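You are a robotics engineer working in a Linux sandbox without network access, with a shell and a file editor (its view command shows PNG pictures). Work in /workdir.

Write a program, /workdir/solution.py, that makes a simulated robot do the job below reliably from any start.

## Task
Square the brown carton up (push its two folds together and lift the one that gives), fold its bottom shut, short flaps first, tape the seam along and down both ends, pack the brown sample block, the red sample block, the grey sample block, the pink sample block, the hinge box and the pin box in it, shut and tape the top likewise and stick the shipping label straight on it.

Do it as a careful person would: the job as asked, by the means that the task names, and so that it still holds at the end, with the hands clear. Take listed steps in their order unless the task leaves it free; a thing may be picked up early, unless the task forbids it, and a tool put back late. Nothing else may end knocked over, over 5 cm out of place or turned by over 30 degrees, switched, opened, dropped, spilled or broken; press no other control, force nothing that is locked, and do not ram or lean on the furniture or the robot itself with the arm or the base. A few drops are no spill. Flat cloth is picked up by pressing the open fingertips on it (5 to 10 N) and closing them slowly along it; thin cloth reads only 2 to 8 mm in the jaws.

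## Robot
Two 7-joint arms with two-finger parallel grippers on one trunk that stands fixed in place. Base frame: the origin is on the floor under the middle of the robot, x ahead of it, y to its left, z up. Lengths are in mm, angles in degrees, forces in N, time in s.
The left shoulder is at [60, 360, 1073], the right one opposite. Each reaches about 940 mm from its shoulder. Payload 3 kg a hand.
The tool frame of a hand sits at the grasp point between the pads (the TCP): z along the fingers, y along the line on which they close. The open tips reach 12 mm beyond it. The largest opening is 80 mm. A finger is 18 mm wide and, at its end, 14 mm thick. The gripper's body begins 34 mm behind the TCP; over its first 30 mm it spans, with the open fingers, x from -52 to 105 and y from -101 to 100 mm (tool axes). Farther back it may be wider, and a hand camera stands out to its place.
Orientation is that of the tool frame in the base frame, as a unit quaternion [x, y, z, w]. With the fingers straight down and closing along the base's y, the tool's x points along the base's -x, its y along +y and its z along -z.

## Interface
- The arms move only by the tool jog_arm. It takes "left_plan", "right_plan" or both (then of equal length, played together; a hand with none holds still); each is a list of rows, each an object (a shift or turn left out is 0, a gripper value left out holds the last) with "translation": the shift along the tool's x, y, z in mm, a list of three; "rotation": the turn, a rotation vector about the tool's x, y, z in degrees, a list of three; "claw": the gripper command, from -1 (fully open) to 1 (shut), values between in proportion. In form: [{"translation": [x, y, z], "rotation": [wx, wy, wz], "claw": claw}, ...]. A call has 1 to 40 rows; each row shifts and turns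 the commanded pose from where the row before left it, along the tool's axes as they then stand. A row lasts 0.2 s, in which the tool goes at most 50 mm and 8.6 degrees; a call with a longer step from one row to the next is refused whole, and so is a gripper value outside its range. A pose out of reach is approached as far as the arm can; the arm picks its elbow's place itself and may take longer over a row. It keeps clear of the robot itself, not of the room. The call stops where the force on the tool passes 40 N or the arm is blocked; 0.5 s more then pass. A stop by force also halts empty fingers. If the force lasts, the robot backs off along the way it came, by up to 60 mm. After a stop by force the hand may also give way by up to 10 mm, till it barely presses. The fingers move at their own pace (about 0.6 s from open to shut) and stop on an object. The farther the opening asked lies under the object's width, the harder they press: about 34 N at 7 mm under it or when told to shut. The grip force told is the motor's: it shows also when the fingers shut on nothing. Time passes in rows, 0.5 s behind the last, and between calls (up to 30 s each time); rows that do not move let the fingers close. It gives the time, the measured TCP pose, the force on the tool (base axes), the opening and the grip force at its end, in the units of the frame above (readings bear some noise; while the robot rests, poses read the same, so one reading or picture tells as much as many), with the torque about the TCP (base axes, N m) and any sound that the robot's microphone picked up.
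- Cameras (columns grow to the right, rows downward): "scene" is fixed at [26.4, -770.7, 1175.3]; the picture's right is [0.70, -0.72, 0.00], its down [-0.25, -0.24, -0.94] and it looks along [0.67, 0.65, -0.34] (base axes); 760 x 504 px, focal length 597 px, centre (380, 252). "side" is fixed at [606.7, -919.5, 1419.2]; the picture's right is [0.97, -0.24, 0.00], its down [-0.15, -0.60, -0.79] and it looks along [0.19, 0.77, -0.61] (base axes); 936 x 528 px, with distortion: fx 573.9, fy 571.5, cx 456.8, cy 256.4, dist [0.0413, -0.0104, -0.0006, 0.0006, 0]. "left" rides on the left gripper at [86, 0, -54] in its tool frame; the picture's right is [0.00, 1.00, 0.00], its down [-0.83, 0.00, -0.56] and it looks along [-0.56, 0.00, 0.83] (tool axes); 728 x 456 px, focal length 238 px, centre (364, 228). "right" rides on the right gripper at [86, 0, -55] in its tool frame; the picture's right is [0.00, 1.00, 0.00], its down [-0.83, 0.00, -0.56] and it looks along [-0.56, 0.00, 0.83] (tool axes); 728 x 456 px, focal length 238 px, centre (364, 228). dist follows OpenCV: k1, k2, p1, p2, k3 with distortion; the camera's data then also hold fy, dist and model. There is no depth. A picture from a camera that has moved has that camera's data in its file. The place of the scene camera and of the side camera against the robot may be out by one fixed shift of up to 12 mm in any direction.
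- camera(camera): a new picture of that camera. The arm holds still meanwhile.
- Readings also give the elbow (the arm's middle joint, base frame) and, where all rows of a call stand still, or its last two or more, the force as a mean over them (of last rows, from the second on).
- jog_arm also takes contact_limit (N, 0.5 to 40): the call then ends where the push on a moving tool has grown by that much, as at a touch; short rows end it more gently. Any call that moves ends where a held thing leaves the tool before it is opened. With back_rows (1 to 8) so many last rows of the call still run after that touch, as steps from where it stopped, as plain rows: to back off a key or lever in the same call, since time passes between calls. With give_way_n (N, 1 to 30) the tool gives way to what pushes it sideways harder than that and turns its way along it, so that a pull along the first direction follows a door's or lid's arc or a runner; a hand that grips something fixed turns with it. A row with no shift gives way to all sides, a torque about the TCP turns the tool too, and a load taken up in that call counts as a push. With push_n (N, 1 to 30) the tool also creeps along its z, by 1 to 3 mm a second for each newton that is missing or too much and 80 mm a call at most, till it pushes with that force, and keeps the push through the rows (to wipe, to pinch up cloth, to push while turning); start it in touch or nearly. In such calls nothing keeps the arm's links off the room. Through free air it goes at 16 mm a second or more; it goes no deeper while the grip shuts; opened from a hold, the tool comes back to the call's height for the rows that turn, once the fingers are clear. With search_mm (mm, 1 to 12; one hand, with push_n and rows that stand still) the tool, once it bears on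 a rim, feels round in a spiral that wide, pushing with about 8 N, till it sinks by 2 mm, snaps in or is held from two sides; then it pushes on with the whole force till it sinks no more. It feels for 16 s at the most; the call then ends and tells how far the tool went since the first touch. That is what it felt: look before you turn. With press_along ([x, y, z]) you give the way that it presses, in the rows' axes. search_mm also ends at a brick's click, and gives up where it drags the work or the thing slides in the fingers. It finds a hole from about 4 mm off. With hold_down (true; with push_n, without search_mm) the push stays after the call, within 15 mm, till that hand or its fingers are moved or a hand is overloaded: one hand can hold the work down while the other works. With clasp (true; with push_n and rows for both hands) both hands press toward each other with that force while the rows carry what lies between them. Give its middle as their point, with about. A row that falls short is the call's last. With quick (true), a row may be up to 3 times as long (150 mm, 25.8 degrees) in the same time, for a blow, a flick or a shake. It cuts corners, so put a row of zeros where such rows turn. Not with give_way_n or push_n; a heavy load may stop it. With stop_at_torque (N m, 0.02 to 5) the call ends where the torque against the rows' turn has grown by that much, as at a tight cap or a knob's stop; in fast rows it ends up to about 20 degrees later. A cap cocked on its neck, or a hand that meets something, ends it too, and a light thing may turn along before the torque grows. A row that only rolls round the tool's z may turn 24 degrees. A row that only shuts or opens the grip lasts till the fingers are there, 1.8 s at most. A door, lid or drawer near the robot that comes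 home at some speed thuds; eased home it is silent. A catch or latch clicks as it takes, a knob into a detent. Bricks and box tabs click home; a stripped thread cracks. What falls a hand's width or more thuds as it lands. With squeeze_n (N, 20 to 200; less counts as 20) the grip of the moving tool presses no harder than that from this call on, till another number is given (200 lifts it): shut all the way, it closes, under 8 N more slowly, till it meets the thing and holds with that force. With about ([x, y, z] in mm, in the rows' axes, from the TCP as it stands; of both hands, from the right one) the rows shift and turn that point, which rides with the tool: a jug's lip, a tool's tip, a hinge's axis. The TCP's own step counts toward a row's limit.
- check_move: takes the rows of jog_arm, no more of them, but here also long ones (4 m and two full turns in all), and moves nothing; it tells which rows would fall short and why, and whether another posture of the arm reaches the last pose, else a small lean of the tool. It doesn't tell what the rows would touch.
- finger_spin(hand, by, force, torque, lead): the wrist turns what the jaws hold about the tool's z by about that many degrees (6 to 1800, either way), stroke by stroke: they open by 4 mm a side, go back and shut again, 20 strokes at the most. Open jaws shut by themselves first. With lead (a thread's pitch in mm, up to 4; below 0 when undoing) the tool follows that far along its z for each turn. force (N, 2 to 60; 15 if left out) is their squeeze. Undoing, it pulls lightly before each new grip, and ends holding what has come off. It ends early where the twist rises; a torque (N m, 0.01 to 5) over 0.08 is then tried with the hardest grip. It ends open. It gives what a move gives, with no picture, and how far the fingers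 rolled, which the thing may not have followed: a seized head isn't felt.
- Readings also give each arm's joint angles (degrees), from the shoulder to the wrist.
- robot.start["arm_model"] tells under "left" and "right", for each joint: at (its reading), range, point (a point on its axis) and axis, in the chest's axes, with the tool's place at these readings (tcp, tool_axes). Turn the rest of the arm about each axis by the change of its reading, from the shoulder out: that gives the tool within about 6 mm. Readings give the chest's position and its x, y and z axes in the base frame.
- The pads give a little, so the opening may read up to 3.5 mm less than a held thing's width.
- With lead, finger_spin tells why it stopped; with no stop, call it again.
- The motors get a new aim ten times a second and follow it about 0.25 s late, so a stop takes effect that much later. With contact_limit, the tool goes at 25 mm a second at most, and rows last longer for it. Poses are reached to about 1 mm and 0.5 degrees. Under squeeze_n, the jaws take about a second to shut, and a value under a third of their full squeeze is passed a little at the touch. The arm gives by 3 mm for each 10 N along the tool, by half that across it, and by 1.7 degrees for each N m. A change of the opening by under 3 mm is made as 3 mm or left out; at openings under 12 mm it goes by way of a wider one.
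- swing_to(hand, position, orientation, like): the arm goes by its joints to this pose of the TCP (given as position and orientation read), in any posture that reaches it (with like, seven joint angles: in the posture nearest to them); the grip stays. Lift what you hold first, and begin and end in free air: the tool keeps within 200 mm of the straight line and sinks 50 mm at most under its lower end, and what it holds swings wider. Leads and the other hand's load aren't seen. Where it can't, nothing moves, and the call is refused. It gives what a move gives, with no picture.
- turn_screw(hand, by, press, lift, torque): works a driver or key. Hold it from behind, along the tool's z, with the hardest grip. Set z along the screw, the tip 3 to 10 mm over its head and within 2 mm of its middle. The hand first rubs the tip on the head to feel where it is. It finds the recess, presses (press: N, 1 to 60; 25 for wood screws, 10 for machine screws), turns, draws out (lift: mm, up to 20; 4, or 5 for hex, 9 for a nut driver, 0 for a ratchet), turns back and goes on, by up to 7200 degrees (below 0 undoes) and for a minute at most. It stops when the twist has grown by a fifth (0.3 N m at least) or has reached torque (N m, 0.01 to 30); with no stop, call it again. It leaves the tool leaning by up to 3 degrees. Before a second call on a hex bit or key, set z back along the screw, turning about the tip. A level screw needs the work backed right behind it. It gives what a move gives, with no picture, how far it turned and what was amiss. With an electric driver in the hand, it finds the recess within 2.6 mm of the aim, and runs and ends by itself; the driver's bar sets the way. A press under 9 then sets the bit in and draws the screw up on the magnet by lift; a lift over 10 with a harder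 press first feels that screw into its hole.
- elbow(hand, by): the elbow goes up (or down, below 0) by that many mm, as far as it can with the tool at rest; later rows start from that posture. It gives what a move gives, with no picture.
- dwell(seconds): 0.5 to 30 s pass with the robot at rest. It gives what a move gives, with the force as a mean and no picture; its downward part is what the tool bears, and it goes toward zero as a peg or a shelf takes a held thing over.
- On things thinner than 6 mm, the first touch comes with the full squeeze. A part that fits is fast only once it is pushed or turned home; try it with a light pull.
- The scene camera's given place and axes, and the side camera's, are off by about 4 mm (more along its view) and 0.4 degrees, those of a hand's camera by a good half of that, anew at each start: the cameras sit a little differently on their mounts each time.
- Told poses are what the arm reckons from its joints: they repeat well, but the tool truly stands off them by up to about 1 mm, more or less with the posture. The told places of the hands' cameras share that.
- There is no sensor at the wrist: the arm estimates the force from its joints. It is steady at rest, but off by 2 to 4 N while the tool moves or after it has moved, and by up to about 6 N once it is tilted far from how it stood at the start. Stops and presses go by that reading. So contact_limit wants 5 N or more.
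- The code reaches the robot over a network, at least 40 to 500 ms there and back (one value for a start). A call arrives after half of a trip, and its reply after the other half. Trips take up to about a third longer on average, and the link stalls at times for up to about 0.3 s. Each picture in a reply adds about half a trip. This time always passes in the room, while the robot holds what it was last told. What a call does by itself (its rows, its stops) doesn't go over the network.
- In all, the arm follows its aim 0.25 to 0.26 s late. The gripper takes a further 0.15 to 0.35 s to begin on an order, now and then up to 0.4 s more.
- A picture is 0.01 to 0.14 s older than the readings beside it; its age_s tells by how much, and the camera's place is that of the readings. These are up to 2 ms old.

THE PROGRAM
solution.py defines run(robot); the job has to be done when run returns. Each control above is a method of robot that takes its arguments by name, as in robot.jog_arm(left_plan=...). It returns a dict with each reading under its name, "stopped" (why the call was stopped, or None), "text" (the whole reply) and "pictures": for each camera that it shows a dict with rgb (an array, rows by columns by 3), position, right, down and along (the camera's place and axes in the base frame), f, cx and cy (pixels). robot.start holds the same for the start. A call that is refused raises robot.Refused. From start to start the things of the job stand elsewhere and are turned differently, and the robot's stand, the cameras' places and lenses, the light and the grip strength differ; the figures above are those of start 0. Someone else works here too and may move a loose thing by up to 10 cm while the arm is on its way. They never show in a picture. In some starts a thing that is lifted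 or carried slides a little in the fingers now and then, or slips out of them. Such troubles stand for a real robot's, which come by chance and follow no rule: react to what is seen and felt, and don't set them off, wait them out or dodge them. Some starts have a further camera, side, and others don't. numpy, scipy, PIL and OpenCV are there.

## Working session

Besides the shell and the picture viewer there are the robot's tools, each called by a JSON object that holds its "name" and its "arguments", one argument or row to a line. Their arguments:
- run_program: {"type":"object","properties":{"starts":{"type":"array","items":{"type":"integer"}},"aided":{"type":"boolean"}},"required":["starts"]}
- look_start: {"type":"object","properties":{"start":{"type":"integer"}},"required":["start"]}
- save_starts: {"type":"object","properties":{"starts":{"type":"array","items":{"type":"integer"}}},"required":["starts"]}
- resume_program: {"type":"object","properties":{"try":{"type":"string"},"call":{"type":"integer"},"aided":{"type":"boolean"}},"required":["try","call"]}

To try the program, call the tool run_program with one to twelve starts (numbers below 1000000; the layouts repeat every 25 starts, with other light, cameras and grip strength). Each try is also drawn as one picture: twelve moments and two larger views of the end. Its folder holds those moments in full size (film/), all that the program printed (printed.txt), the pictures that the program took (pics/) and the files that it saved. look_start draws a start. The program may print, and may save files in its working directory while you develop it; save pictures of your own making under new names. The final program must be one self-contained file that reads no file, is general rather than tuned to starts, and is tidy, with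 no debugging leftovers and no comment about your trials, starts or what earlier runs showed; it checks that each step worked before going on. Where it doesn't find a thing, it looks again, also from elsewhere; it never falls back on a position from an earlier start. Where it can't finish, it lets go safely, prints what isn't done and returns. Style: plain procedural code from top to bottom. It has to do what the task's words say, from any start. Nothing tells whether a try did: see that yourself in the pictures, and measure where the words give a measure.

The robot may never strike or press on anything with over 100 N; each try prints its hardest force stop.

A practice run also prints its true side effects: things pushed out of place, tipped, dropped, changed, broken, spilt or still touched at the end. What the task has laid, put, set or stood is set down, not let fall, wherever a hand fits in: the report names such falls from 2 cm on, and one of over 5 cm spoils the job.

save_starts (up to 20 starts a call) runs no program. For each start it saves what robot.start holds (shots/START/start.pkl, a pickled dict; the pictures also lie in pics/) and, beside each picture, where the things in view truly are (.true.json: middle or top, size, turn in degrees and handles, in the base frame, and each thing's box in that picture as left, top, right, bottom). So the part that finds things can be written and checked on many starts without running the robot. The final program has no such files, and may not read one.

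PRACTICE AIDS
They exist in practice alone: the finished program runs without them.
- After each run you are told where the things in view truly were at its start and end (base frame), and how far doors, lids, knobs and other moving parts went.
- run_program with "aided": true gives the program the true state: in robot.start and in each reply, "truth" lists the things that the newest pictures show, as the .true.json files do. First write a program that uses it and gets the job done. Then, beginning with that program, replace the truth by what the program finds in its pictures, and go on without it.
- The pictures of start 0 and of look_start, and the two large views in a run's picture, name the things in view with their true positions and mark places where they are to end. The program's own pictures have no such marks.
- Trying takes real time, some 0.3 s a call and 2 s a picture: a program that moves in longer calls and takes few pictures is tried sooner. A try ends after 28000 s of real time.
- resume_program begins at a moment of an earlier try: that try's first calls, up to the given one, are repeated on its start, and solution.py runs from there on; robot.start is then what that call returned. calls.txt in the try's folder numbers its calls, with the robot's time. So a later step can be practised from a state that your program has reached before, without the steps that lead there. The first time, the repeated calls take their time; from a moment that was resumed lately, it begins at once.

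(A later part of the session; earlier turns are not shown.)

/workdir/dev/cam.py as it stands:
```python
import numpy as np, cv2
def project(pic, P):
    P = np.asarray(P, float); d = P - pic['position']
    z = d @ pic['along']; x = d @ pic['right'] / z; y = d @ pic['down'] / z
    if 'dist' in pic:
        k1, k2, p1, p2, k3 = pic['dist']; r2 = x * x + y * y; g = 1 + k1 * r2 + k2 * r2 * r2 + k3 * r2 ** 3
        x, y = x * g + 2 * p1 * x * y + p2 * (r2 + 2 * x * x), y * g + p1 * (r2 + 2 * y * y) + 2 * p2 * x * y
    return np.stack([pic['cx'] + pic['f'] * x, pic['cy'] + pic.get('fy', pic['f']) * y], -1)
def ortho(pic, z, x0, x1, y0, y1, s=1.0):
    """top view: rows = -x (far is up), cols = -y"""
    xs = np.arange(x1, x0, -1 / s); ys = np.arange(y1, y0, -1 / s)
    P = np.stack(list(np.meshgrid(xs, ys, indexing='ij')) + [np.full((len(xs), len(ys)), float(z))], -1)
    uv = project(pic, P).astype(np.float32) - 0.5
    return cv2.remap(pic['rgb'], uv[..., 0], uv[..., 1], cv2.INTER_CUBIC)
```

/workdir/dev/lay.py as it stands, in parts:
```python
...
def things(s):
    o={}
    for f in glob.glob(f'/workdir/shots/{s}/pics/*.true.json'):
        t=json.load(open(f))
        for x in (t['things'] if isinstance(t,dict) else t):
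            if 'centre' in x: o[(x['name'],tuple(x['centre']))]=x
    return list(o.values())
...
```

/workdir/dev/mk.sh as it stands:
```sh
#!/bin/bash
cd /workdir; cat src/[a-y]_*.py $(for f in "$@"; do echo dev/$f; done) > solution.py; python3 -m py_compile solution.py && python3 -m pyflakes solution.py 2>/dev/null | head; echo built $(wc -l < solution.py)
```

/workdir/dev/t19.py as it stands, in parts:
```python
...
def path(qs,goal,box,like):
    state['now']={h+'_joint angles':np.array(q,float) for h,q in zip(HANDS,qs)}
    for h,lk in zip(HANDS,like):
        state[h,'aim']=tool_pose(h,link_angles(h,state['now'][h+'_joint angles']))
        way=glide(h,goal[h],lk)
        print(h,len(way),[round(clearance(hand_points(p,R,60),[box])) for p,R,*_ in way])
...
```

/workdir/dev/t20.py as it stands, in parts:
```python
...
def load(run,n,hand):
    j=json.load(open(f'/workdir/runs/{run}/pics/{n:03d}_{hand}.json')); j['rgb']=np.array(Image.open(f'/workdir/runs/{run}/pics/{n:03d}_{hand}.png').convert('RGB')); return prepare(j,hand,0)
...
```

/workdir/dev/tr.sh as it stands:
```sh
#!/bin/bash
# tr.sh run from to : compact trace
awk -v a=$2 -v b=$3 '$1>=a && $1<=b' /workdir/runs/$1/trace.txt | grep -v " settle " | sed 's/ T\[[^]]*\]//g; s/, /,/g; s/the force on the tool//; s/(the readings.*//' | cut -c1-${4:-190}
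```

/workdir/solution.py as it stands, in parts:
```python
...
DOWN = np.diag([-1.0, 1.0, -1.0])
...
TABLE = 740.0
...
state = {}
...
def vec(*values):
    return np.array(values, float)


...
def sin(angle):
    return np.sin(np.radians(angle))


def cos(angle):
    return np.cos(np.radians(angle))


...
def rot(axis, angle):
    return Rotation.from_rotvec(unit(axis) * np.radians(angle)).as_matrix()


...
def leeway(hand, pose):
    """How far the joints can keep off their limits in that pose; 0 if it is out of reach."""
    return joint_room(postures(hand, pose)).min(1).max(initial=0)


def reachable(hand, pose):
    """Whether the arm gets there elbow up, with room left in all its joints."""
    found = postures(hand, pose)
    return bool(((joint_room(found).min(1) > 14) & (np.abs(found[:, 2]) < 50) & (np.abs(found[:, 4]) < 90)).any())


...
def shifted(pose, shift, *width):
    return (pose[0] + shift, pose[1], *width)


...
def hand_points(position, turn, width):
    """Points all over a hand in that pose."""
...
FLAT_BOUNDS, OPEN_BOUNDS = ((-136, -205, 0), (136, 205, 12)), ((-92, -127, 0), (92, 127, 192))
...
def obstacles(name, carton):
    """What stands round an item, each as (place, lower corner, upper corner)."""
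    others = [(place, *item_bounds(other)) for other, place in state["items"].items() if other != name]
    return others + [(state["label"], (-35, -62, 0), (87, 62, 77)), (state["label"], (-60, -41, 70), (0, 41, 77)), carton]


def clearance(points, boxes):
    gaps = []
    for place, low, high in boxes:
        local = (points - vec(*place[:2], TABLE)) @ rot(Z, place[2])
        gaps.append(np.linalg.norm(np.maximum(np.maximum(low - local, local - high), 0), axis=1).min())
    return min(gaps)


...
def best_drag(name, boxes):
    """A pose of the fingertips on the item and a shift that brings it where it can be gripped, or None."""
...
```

```bash
cd /workdir; cat dev/t21.py; cat dev/stubs.py
```

```text
exec(open('/workdir/solution.py').read().split('# ======== debug layer')[0])
np.set_printoptions(precision=0,suppress=True,linewidth=200)
L=np.load('/workdir/tmp/labels.npy')
def good(hand,pose):
    f=postures(hand,pose); f=f[(np.abs(f[:,2])<70)&(np.abs(f[:,4])<120)&(f[:,1]>-30)]
    return joint_room(f).min(1).max(initial=0)
def score(place,hand):
    other=HANDS[hand=='left']; worst=[99,99,99,99]
    for d in ((0,0,0),(8,-8,3),(8,8,-3)):
        v=vec(*(place+vec(*d)),90); set_rim(v+(0,0,180*(hand=='right'),0),SHUT)
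        a=min(good(other,dab_pose(-40,y,z,60)) for y,z in ((-130,110),(-42,-4),(-60,160)))
        b=min(good(hand,label_pose(*s)) for s in ((5,140,45),(42,28,48),(110,160,48)))
        set_rim(v,SHUT); c=min(good('right',dab_pose(-SIDE[hand]*40,y,z,80)) for y in (-50,50) for z in (-4,120))
        e=min(good(h,upright_clasp(v[:3],90,z,g)[h]) for h in HANDS for z,g in ((828,-2),(900,40)))
        worst=np.minimum(worst,(a,b,c,e))
    return worst
if __name__=='__main__':
  for v in L:
    st=label_pinch(v,0,40,8); 
    l=[min(good(h,p) for p in (st,label_pinch(v,30,0),shifted(st,rot(Z,v[2])@(-20*X)+150*Z))) for h in HANDS]
    if l[0]<25 or v[1]<0: print(v,np.array(l))
  for place in ((640,-240,0),(635,-200,0),(635,-300,0),(635,-350,0),(640,-240,15),(650,-240,25),(640,-300,20),(628,-318,35),(635,-120,0)):
    place=vec(*place)
    cl=[clearance(hand_points(*label_pinch(v,0,40,8))+rot(Z,v[2])@(-20*X),[(place,*SHUT_BOUNDS)]) for v in L]
    print(place,score(place,'left'),score(place,'right'),'blocked',[(i,round(c)) for i,c in enumerate(cl) if c<15])
_survey = S.survey
def survey():
    _survey()
    S.see_gun = lambda pic: (S.state['gun'], 1)
    S.see_flat_carton = lambda pic: ((S.vec(*S.SQUARING_PLACE[:2], 3) if flat.pop() else S.state['carton']), 1)
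    S._see_carton = lambda pics, guess, upper, lower, lying=False: (S.vec(*guess[:4], *upper), 1)
    S.see_item = lambda pic, name, area: (S.state['items'][name].copy(), 1)
    S.see_label = lambda pic: (S.state['label'], 1)
    S.dump = lambda *a: None
    S._handle = lambda: S.vec(0, 0)
flat = [1] * 20 + [0]
S.survey = survey
S.STEPS = ((S.STEPS[0][0], survey),) + S.STEPS[1:]
def MOCK_WIDTH(h, p):
    names = [f.name for f in traceback.extract_stack()]
    f = sys._getframe()
    while f and f.f_code.co_name != 'bring_item': f = f.f_back
    if f: return S.ITEMS[f.f_locals['name']][1][0 if f.f_locals['turn'] % 180 else 1]
    return 22 if 'take_gun' in names else 0
S.MOCK_WIDTH = MOCK_WIDTH
S.peek = lambda *a: None
S.probe = lambda *a: None
S.watch_carton = lambda: S.vec(0, 0)
_tg = S.tape_is_whole
S.tape_is_whole = lambda: _tg() or True
```

```bash
cd /workdir && cat runs/073_start13/printed.txt | cut -c1-250; bash dev/tr.sh 073_start13 200 330 170 | tail -90
```

```text
[144 324s] after cut: handle [2.3 0.2] o 22.1
[155 347s] whole True depths [0, 0, 0, 0, 0] gun length 172.6 handle [-4.6 -4.8] [-5.  -5.1] [-3.3 -5.7]
pack_items: there is no room to get at the grey sample block
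pack_items: there is no room to get at the grey sample block
pack_items: there is no room to get at the grey sample block
pack_items: there is no room to get at the grey sample block
Stopped, because it went wrong four times. Not done: pack it, carry it to the taping place, fold the top's short flaps, fold the top's long flaps, tape the top, stick the label on, put the tape gun back.
[431 873s] tape_seam@155 park_gun@157 turn_carton_over@183
212 468.3 bring_item [587,276,763] F[0.6,-0.4,0.5] o47.5 q[-22,36,27,126,-37,26,-36]  
213 469.4 bring_item [587,275,778] F[-0.2,0.8,-1.7] o47.5 q[-23,34,29,127,-36,27,-37]  
214 471.3 bring_item [586,276,989] F[1.2,0.2,-1.2] o47.5 q[-38,5,47,127,-4,50,-58]  
215 476.1 bring_item [583,-174,990] F[-0.2,0.2,-1.1] o47.5 q[14,53,52,67,-41,77,-117]  
218 480.2 set_item_down [583,-174,784] F[0.5,1.0,0.0] o47.5 q[17,68,44,69,-48,60,-114]  
220 482.6 set_item_down [582,-174,778] F[1.2,1.3,0.1] o47.5 q[18,69,44,69,-48,60,-114]  
221 483.9 set_item_down [583,-174,777] F[1.2,1.1,0.3] o62.5 q[18,69,44,69,-48,60,-114]  
222 485.1 set_item_down [582,-175,807] F[-0.1,-0.9,0.4] o62.5 q[17,66,45,70,-47,62,-114]  
223 486.8 set_item_down [582,-176,990] F[0.9,-2.3,-1.1] o62.5 q[15,53,52,67,-41,77,-117]  
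224 495.9 approach_item [778,51,990] F[0.1,-0.3,-0.5] o80.0 q[12,56,24,47,-20,80,24]  
225 497.1 approach_item [785,62,990] F[1.1,-2.5,-0.3] o80.0 q[12,55,22,48,-19,79,32]  
226 498.6 approach_item [785,61,853] F[0.2,-1.1,0.0] o80.0 q[10,63,22,55,-22,65,34]  
229 501.9 bring_item [786,60,792] F[0.4,-1.1,0.6] o80.0 q[12,69,21,52,-22,62,35]  
230 503.8 bring_item [785,60,763] F[0.9,0.6,0.6] o80.0 q[12,73,20,50,-22,60,34]  
231 505.3 bring_item [786,60,763] F[0.7,0.6,-0.1] o69.6 q[13,73,20,49,-22,61,34]  
232 506.4 bring_item [786,61,778] F[-0.1,0.4,-0.7] o69.6 q[12,71,20,51,-22,61,34]  
233 508.4 bring_item [786,61,989] F[1.4,0.0,-1.6] o69.6 q[13,56,21,46,-18,80,33]  
234 510.3 bring_item [820,256,990] F[-0.3,-0.2,0.0] o69.6 q[-5,50,23,59,-18,75,15]  
236 514.1 set_item_down [820,255,780] F[-0.3,0.5,-0.2] o69.6 q[-5,65,20,62,-22,56,17]  
238 517.5 set_item_down [820,255,763] F[0.6,-0.4,0.8] o69.6 q[-4,67,20,60,-22,56,17] stopped in row 6 (left hand):  changed by as much as was asked; the c 
239 518.8 set_item_down [821,255,763] F[0.8,-0.2,0.3] o79.6 q[-4,68,20,60,-22,56,16]  
240 520.0 set_item_down [821,255,792] F[1.2,-1.4,0.6] o79.6 q[-4,64,20,62,-21,58,16]  
241 521.7 set_item_down [821,256,990] F[1.3,-0.8,-0.9] o79.6 q[-5,50,22,58,-17,75,14]  
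242 525.2 approach_item [821,272,989] F[0.7,-1.5,0.5] o79.6 q[-13,52,36,58,-28,77,-73]  
243 526.8 approach_item [821,271,854] F[0.1,-1.1,1.3] o79.6 q[-12,60,32,64,-30,64,-71]  
246 530.1 bring_item [822,272,790] F[0.3,-0.8,0.3] o63.6 q[-12,67,31,62,-34,59,-72]  
247 532.0 bring_item [822,272,763] F[-0.5,0.1,-0.2] o63.6 q[-11,70,30,60,-34,58,-72]  
248 534.5 bring_item [822,272,763] F[-0.4,0.1,-0.1] o0.4 q[-11,70,30,60,-34,58,-72]  
249 535.7 bring_item [822,272,778] F[0.0,0.2,-1.2] o0.4 q[-12,68,31,62,-34,58,-72]  
250 536.6 set_item_down [822,271,779] F[0.1,0.2,-1.2] o0.4 q[-12,68,31,62,-34,58,-72]  
252 539.8 set_item_down [821,274,757] F[0.8,-0.2,0.4] o0.4 q[-11,70,30,60,-34,57,-72]  
253 541.5 set_item_down [821,273,758] F[0.8,0.0,0.7] o62.0 q[-11,70,30,60,-34,57,-72]  
254 542.7 set_item_down [821,272,788] F[0.1,-0.5,-0.5] o62.0 q[-12,66,31,63,-33,59,-72]  
255 544.6 set_item_down [821,273,990] F[1.0,0.7,-0.2] o62.0 q[-14,52,36,59,-28,77,-74]  
256 548.3 find_items [669,111,1029] F[0.4,-1.2,-0.2] o80.0 q[-2,29,29,87,-11,75,29]  
258 550.9 find_items [689,219,1030] F[2.0,-1.2,-0.2] o80.0 q[-8,30,25,84,-5,82,31]  
260 558.6 approach_item [746,187,990] F[0.5,0.7,0.1] o80.0 q[-22,43,49,83,-34,69,-122]  
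261 560.1 approach_item [746,186,858] F[0.5,0.0,0.1] o80.0 q[-19,53,44,86,-41,58,-118]  
264 563.3 bring_item [746,185,796] F[0.6,0.3,0.3] o59.0 q[-17,58,40,84,-43,53,-117]  
265 565.1 bring_item [746,185,768] F[1.0,-0.3,0.4] o59.0 q[-16,61,38,83,-44,51,-117]  
266 566.7 bring_item [746,185,768] F[0.8,-0.4,0.4] o44.0 q[-16,61,38,83,-44,51,-117]  
267 567.8 bring_item [746,186,783] F[-0.1,1.8,-1.0] o44.0 q[-16,60,39,84,-44,52,-117]  
268 569.7 bring_item [746,185,990] F[-0.4,0.8,-1.0] o44.0 q[-21,44,49,82,-34,70,-122]  
269 577.1 bring_item [685,164,989] F[0.5,-0.6,-1.0] o44.0 q[6,24,13,99,-6,58,111]  
271 580.8 set_item_down [686,164,785] F[0.0,0.5,-1.0] o44.0 q[15,42,3,102,-3,36,109]  
273 584.3 set_item_down [685,164,767] F[-0.1,0.2,0.4] o44.0 q[18,44,0,101,0,35,107] stopped in row 6 (left hand):  changed by as much as was asked; the c 
274 585.6 set_item_down [685,164,767] F[-0.2,-0.3,0.1] o59.0 q[18,44,0,101,0,35,107]  
275 586.7 set_item_down [685,164,797] F[-0.4,0.8,-0.6] o59.0 q[18,41,0,102,0,37,107]  
276 588.5 set_item_down [685,165,990] F[1.5,1.0,-0.9] o59.0 q[18,23,-1,100,0,58,107]  
277 592.0 approach_item [684,165,990] F[1.6,0.8,-0.2] o80.0 q[18,22,-1,100,0,58,107]  
278 593.5 approach_item [685,164,858] F[-0.5,0.0,-0.6] o80.0 q[19,34,-1,103,1,43,106]  
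281 596.6 bring_item [685,164,796] F[0.8,-0.5,0.0] o59.5 q[19,41,-1,102,2,37,106]  
282 598.5 bring_item [685,165,768] F[0.8,0.2,-0.6] o59.5 q[19,44,-1,101,2,35,106]  
283 600.0 bring_item [685,165,768] F[0.7,0.2,-0.6] o44.1 q[19,44,-1,101,2,35,106]  
284 601.1 bring_item [684,165,782] F[1.4,0.1,-2.6] o44.0 q[17,42,0,102,0,36,107]  
285 603.2 bring_item [685,166,990] F[1.5,-0.2,-1.9] o44.0 q[18,23,-1,100,0,58,107]  
286 604.4 bring_item [640,165,990] F[1.8,0.1,-1.2] o44.0 q[19,16,-1,110,1,54,108]  
288 608.3 set_item_down [639,165,783] F[-0.7,0.8,-0.5] o44.0 q[20,37,-1,112,1,31,108]  
290 611.8 set_item_down [640,164,767] F[-0.1,0.8,0.0] o44.0 q[20,39,-1,112,1,30,107] stopped in row 6 (left hand):  changed by as much as was asked; the c 
291 613.1 set_item_down [640,165,767] F[0.3,0.6,-1.5] o59.0 q[20,39,-1,112,1,29,107]  
292 614.4 set_item_down [640,165,797] F[1.6,0.7,0.0] o59.0 q[20,35,-1,113,1,32,107]  
293 616.1 set_item_down [640,164,990] F[0.2,-0.5,-0.9] o59.0 q[21,16,-2,110,1,54,108]  
294 624.0 approach_item [667,312,990] F[1.0,0.3,0.6] o80.0 q[-6,16,12,111,-4,54,-78]  
295 625.5 approach_item [667,313,858] F[0.1,-0.4,0.2] o80.0 q[-5,28,10,114,-8,38,-75]  
298 628.7 bring_item [666,310,796] F[1.4,0.1,-0.4] o59.0 q[-4,35,8,113,-9,32,-74]  
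299 630.5 bring_item [667,310,768] F[0.5,0.6,0.3] o59.0 q[-4,39,8,112,-10,30,-73]  
300 632.1 bring_item [666,310,768] F[0.4,0.8,0.4] o44.4 q[-4,39,8,112,-10,30,-73]  
301 633.2 bring_item [666,311,782] F[1.4,0.5,-2.1] o44.4 q[-4,37,8,113,-10,31,-73]  
302 635.1 bring_item [666,310,989] F[0.7,-0.7,-2.2] o44.4 q[-7,15,12,111,-4,54,-77]  
303 636.4 bring_item [624,316,990] F[2.3,-0.5,-1.5] o44.4 q[-8,8,13,121,-3,51,-84]  
305 640.2 set_item_down [626,314,784] F[1.1,0.9,-1.4] o44.4 q[-5,32,9,122,-11,26,-78]  
307 643.4 set_item_down [625,315,768] F[2.0,-0.3,0.4] o44.4 q[-5,34,8,121,-11,25,-78] stopped in row 6 (left hand):  changed by as much as was asked; the c 
308 644.5 set_item_down [625,315,768] F[1.5,-0.4,1.0] o59.4 q[-5,34,8,121,-11,25,-78]  
309 645.6 set_item_down [625,315,798] F[1.4,0.1,-0.5] o59.4 q[-6,30,10,123,-10,28,-78]  
310 647.3 set_item_down [625,318,990] F[1.7,0.3,-1.4] o59.4 q[-10,9,14,121,-2,51,-84]  
311 655.5 approach_item [640,166,990] F[1.3,1.3,-1.6] o80.0 q[16,15,3,111,0,54,109]  
312 657.0 approach_item [640,165,859] F[1.4,0.3,0.2] o80.0 q[16,28,2,114,-1,38,109]  
315 660.3 bring_item [641,164,796] F[1.4,0.4,0.4] o59.2 q[17,35,1,112,-1,32,109]  
316 662.2 bring_item [641,165,768] F[1.5,0.1,0.9] o59.2 q[21,39,-2,111,3,30,106]  
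317 663.7 bring_item [640,165,768] F[1.7,-0.2,0.9] o44.1 q[21,39,-2,111,3,30,106]  
318 664.8 bring_item [640,165,783] F[1.2,0.2,-0.4] o44.0 q[21,37,-2,112,3,31,106]  
319 666.8 bring_item [641,164,989] F[0.3,0.5,-1.7] o44.0 q[22,16,-4,110,1,54,107]  
320 667.9 bring_item [595,165,990] F[1.1,0.4,-1.8] o44.0 q[23,9,-3,120,1,51,110]  
322 671.7 set_item_down [595,165,784] F[0.5,0.6,-0.6] o44.0 q[23,32,-3,122,3,26,108]  
324 674.9 set_item_down [595,164,768] F[0.6,0.2,0.6] o44.0 q[26,34,-6,121,7,25,105] stopped in row 6 (left hand):  changed by as much as was asked; the c 
325 676.3 set_item_down [595,164,768] F[0.7,0.4,0.6] o59.0 q[26,34,-6,121,7,25,105]  
326 677.4 set_item_down [595,165,797] F[0.7,-0.5,-0.2] o59.0 q[27,30,-6,122,6,28,106]  
327 679.2 set_item_down [596,166,990] F[1.4,0.6,-1.2] o59.0 q[29,9,-9,120,2,51,109]  
328 689.1 approach_item [688,81,991] F[0.6,0.0,1.0] o80.0 q[3,31,25,90,-14,62,-144]  
329 690.8 approach_item [688,80,853] F[0.9,0.5,-0.6] o80.0 q[5,42,22,94,-20,48,-141]  
```

```bash
cd /workdir && ls runs/073_start13 | head -50; cat dev/t11.py; python3 - <<'E'
import pickle,glob,numpy as np
np.set_printoptions(precision=1,suppress=True,linewidth=200)
f=sorted(glob.glob('runs/073_start13/carton*.pkl'))[-1]; d=pickle.load(open(f,'rb')); print(f)
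s=d['state']; print(s['items'],s['label'],s['table end'],s['carton'])
for k,t in d['truth'].items(): print(k,t.get('centre'),t.get('yaw'),t.get('size'))
E
```

```text
calls.txt
carton049.pkl
carton062.pkl
carton073.pkl
carton080.pkl
carton087.pkl
carton096.pkl
carton152.pkl
carton183.pkl
carton401.pkl
carton412.pkl
carton423.pkl
film
film.png
pics
printed.txt
solution.py
state_clear_carton_area.pkl
state_fold_long_flaps.pkl
state_fold_short_flaps.pkl
state_open_carton.pkl
state_park_gun.pkl
state_square_carton.pkl
state_stand_carton.pkl
state_survey.pkl
state_tape_seam.pkl
state_turn_carton_over.pkl
trace.txt
import sys,time; sys.path.insert(0,'/workdir'); sys.path.insert(0,'/workdir/dev')
import numpy as np, solution as S
from solution import *
from lay import things
from multiprocessing import Pool
def one(a):
    n,seed=a; rng=np.random.default_rng(seed*100+n)
    T=things(n); blocks=[t for t in T if 'block' in t['name'] and 'goal' not in t['name']]; g=lambda k:[t for t in T if t['name']==k][0]
    if seed: rng.shuffle(blocks)
    P=lambda t,d=0: vec(*t['centre'][:2],t['yaw']+d)+rng.normal(0,1,3)*bool(seed)
    state['items']=dict(zip(ITEMS,[P(t) for t in blocks[:4]]+[P(g('hinge box')),P(g('pin box'))]))
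    state['label']=P(g('shipping label')); state['label'][2]=wrap(state['label'][2]+90,180); state['table end']=max(305,max(p[1] for p in state['items'].values())+50)
    c=g('brown carton'); a=c['yaw']; state['carton']=vec(c['centre'][0]+85*cos(a),c['centre'][1]+85*sin(a),a+90)
    out=[]; t0=time.process_time()
    def carry(name,turn,place,h): out.append(f"{name[:4]}{turn}>{place[0]:.0f},{place[1]:.0f}"); state['items'][name]=place
    def drag(name,touch,shift,h): out.append(f"{name[:4]}D{shift[0]:.0f},{shift[1]:.0f}p{np.degrees(np.arccos(-touch[1][2,2])):.0f}"); state['items'][name]=state['items'][name]+shift
    def take(name,turn,h): out.append(f"{hand_room(item_grip(name,state['items'][name],turn),obstacles(name,box)):.0f}"); return True
    S.carry_item,S.drag_item,S.take_item=carry,drag,take; box=(PACKING_PLACE,*OPEN_BOUNDS)
    try:
        clear_carton_area(); out.append('|')
        for name in ITEMS: take_for_packing(name,box); del state['items'][name]
    except Trouble as e: out.append('!!'+str(e)+str({k[:4]:v.round().tolist() for k,v in state['items'].items()}))
    return f"{n}.{seed} {time.process_time()-t0:.0f}s "+' '.join(out)
if __name__=='__main__':
    seeds=eval(sys.argv[1]) if len(sys.argv)>1 else [0]
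    R=Pool(4).map(one,[(n,s) for s in seeds for n in range(25)],1)
    for r in R:
        if len(seeds)==1 or '!!' in r: print(r)
    print('moves',np.mean([r.count('>')+r.count('D') for r in R]),'max time',max(int(r.split()[1][:-1]) for r in R))
runs/073_start13/carton423.pkl
{'grey sample block': array([915. , 236. ,  91.5]), 'pink sample block': array([599. ,  30.9, 270.1]), 'hinge box': array([581.6, 303. ,  89.6]), 'pin box': array([581.7, 408.3,  90.8])} [914.6  89.1 -19.3] 508.0 [ 608.7 -174.7   -0.    92.2    2.3    1.8    0.1    4.6]
brown carton [696.0, -172.0, 792.0] -90.0 [240.0, 101.0, 4.0]
sample block [599.0, 30.0, 751.0] -90.0 [70.0, 48.0, 22.0]
brown carton inside None -90.0 [228.0, 158.0]
hinge box [580.0, 301.0, 756.0] 90.0 [72.0, 45.0, 32.0]
pin box [580.0, 406.0, 756.0] 91.0 [72.0, 45.0, 32.0]
shipping label [913.0, 89.0, 815.0] -109.0 [76.0, 114.0, 0.0]
brown carton right bottom flap [608.0, -254.0, 746.0] None None
brown carton back bottom flap [565.0, -179.0, 742.0] None None
brown carton left bottom flap [611.0, -97.0, 746.0] None None
brown carton right wall [609.0, -297.0, 792.0] None None
brown carton back wall [522.0, -179.0, 792.0] None None
brown carton left wall [609.0, -54.0, 792.0] None None
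red tape gun [724.0, -742.0, 769.0] 0.0 [307.0, 125.0, 58.0]
label feeder [938.0, 80.0, 777.0] -109.0 [120.0, 118.0, 75.0]
brown carton front bottom flap [653.0, -172.0, 742.0] None None
brown carton right top flap [609.0, -297.0, 882.0] None None
brown carton back top flap [523.0, -179.0, 886.0] None None
brown carton left top flap [609.0, -53.0, 882.0] None None
brown carton front top flap [695.0, -172.0, 886.0] None None
```

```bash
cd /workdir && bash dev/mk.sh >/dev/null && cat > dev/t22.py <<'E'
import sys; sys.path.insert(0,'/workdir')
from solution import *
import pickle
np.set_printoptions(precision=0,suppress=True,linewidth=200)
d=pickle.load(open('/workdir/runs/073_start13/carton423.pkl','rb')); state.update(d['state'])
name='grey sample block'; boxes=obstacles(name,(state['carton'],*OPEN_BOUNDS))
for R in (800,820,840,860,880,900):
  for az in (-8,-25):
    p=vec(60+R*cos(az),360+R*sin(az),775)
    o=[]
    for pitch in (20,30,36,45,55):
        best=max((leeway('left',(p,rot(Z,az)@rot(Y,s*pitch)@rot(Z,sp)@DOWN)),s,sp) for s in (-1,) for sp in (0,90,180,270))
        o.append(f"{pitch}:{best[0]:.0f}/{best[2]}{'R' if reachable('left',(p,rot(Z,az)@rot(Y,-pitch)@rot(Z,best[2])@DOWN)) else ' '}{'R' if reachable('left',(p+110*Z,rot(Z,az)@rot(Y,-pitch)@rot(Z,best[2])@DOWN)) else ' '}")
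    print(R,az,o)
print((rot(Y,20)@DOWN)[:,2]*100)
E
python3 dev/t22.py; python3 - <<'E'
import sys; sys.path.insert(0,'/workdir/dev')
from lay import things
import numpy as np
o=[]
for n in range(25):
    T=things(n)
    o.append(max(round(np.hypot(t['centre'][0]-60,t['centre'][1]-360)) for t in T if ('block' in t['name'] or ' box' in t['name']) and 'goal' not in t['name']))
print(o)
E
```

```text
800 -8 ['20:38/270RR', '30:39/270RR', '36:36/270RR', '45:32/0RR', '55:21/270  ']
800 -25 ['20:38/270RR', '30:39/270RR', '36:36/270RR', '45:32/0RR', '55:21/270  ']
820 -8 ['20:33/270RR', '30:35/0RR', '36:35/0RR', '45:30/270RR', '55:26/270 R']
820 -25 ['20:33/270RR', '30:35/270RR', '36:35/270RR', '45:30/180RR', '55:26/180 R']
840 -8 ['20:27/90RR', '30:31/270RR', '36:31/270RR', '45:29/180RR', '55:22/90RR']
840 -25 ['20:27/270RR', '30:31/270RR', '36:31/270RR', '45:29/270RR', '55:22/270RR']
860 -8 ['20:15/180RR', '30:25/270RR', '36:26/180RR', '45:25/270RR', '55:20/270RR']
860 -25 ['20:15/270RR', '30:25/270RR', '36:26/270RR', '45:25/270RR', '55:20/180RR']
880 -8 ['20:0/270  ', '30:13/270 R', '36:18/270RR', '45:19/90RR', '55:15/180RR']
880 -25 ['20:0/270  ', '30:13/270 R', '36:18/180RR', '45:19/270RR', '55:15/270RR']
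900 -8 ['20:0/270  ', '30:0/270  ', '36:0/270 R', '45:0/270 R', '55:0/270 R']
900 -25 ['20:0/270  ', '30:0/270  ', '36:0/270 R', '45:0/270 R', '55:0/270 R']
[-34.   0. -94.]
[809, 841, 812, 816, 790, 829, 765, 815, 856, 768, 819, 862, 810, 785, 861, 783, 762, 778, 771, 790, 778, 837, 790, 814, 787]
```

```bash
cd /workdir && cat > dev/t22.py <<'E'
import sys; sys.path.insert(0,'/workdir')
from solution import *
import pickle,time
np.set_printoptions(precision=0,suppress=True,linewidth=200)
d=pickle.load(open('/workdir/runs/073_start13/carton423.pkl','rb')); state.update(d['state'])
name='grey sample block'; boxes=obstacles(name,(state['carton'],*OPEN_BOUNDS)); place=state['items'][name]
for pitch in (20,36):
    o=[]
    for yaw in range(0,360,20):
        t=(vec(*place[:2], TABLE + 22 + 12 * cos(pitch) + 9 * abs(sin(pitch))), rot(Z, yaw) @ rot(Y, pitch) @ DOWN, 16)
        pts=hand_points(*t)
        o.append(f"{yaw}:{clearance(np.vstack([pts,pts+40*Z]),boxes):.0f}{'R' if reachable('left',t) else ''}{'U' if reachable('left',shifted(t,110*Z)) else ''}")
    print(pitch,o)
t0=time.time(); print(best_drag(name,boxes),time.time()-t0)
E
python3 dev/t22.py
```

```text
20 ['0:0', '20:0', '40:10', '60:24', '80:24', '100:23', '120:28', '140:7', '160:0U', '180:0U', '200:0U', '220:0', '240:7', '260:9', '280:6', '300:8', '320:0', '340:0']
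36 ['0:0', '20:1', '40:21', '60:47', '80:49', '100:47', '120:49U', '140:19', '160:0RU', '180:0RU', '200:0RU', '220:0U', '240:0', '260:0', '280:0', '300:0', '320:0', '340:0']
None 1.8519151210784912
```

```bash
cd /workdir && cat dev/lay.py; python3 - <<'E'
import sys; sys.path.insert(0,'/workdir/dev')
from lay import things
import numpy as np
print(sorted({t['name'] for n in range(25) for t in things(n)}))
for n in range(25):
    T=things(n)
    print(n,[(t['name'][:10],t['centre'],t.get('yaw'),t.get('size') if n==0 else '') for t in T if 'card' in t['name'] or 'stand' in t['name'] or 'feeder' in t['name']])
E
```

```text
import json,glob,pickle,sys,numpy as np,cv2
sys.path.insert(0,'/workdir/dev')
from cam import *
def things(s):
    o={}
    for f in glob.glob(f'/workdir/shots/{s}/pics/*.true.json'):
        t=json.load(open(f))
        for x in (t['things'] if isinstance(t,dict) else t):
            if 'centre' in x: o[(x['name'],tuple(x['centre']))]=x
    return list(o.values())
if __name__=='__main__':
    tiles=[]; k=0.24
    for s in range(25):
        im=np.full((125,305,3),255,np.uint8)
        def px(p): return (int((400-p[1])*k),int((1000-p[0])*k))
        for y in (0,-360,360): cv2.line(im,px((1000,y)),px((480,y)),(200,200,200))
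        cv2.line(im,px((535,400)),px((535,-900)),(200,200,200))
        for t in things(s):
            if 'size' not in t: continue
            c=np.array(t['centre'][:2]); a=np.radians(t['yaw']); u=np.array([np.cos(a),np.sin(a)]); v=np.array([-u[1],u[0]]); L,W=t['size'][:2]
            col=(0,0,0)
            if t['name']=='brown carton': c=c+85*u; L,W=410,272; col=(0,120,200)
            if 'gun' in t['name']: col=(0,0,255)
            if 'label' in t['name']: col=(255,0,0)
            cv2.polylines(im,[np.array([px(c+i*L/2*u+j*W/2*v) for i,j in((1,1),(1,-1),(-1,-1),(-1,1))])],True,col,1,cv2.LINE_AA)
        cv2.putText(im,str(s),(2,12),0,.45,(0,0,0)); cv2.rectangle(im,(0,0),(304,124),(0,0,0)); tiles.append(im)
    cv2.imwrite('/workdir/tmp/a.png',np.vstack([np.hstack(tiles[i:i+5]) for i in range(0,25,5)]))
['brown carton', 'brown carton back bottom flap', 'brown carton back top flap', 'brown carton back wall', 'brown carton front bottom flap', 'brown carton front top flap', 'brown carton left bottom flap', 'brown carton left top flap', 'brown carton left wall', 'brown carton right bottom flap', 'brown carton right wall', 'hinge box', 'label feeder', 'pin box', 'sample block', 'shipping label']
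0 [('label feed', [891.0, 25.0, 777.0], -90.0, [120.0, 118.0, 75.0])]
1 []
2 []
3 []
4 []
5 []
6 []
7 []
8 []
9 []
10 []
11 []
12 [('label feed', [886.0, -21.0, 777.0], -106.0, '')]
13 []
14 [('label feed', [891.0, 25.0, 777.0], -90.0, '')]
15 []
16 []
17 []
18 []
19 []
20 []
21 []
22 []
23 []
24 []
```

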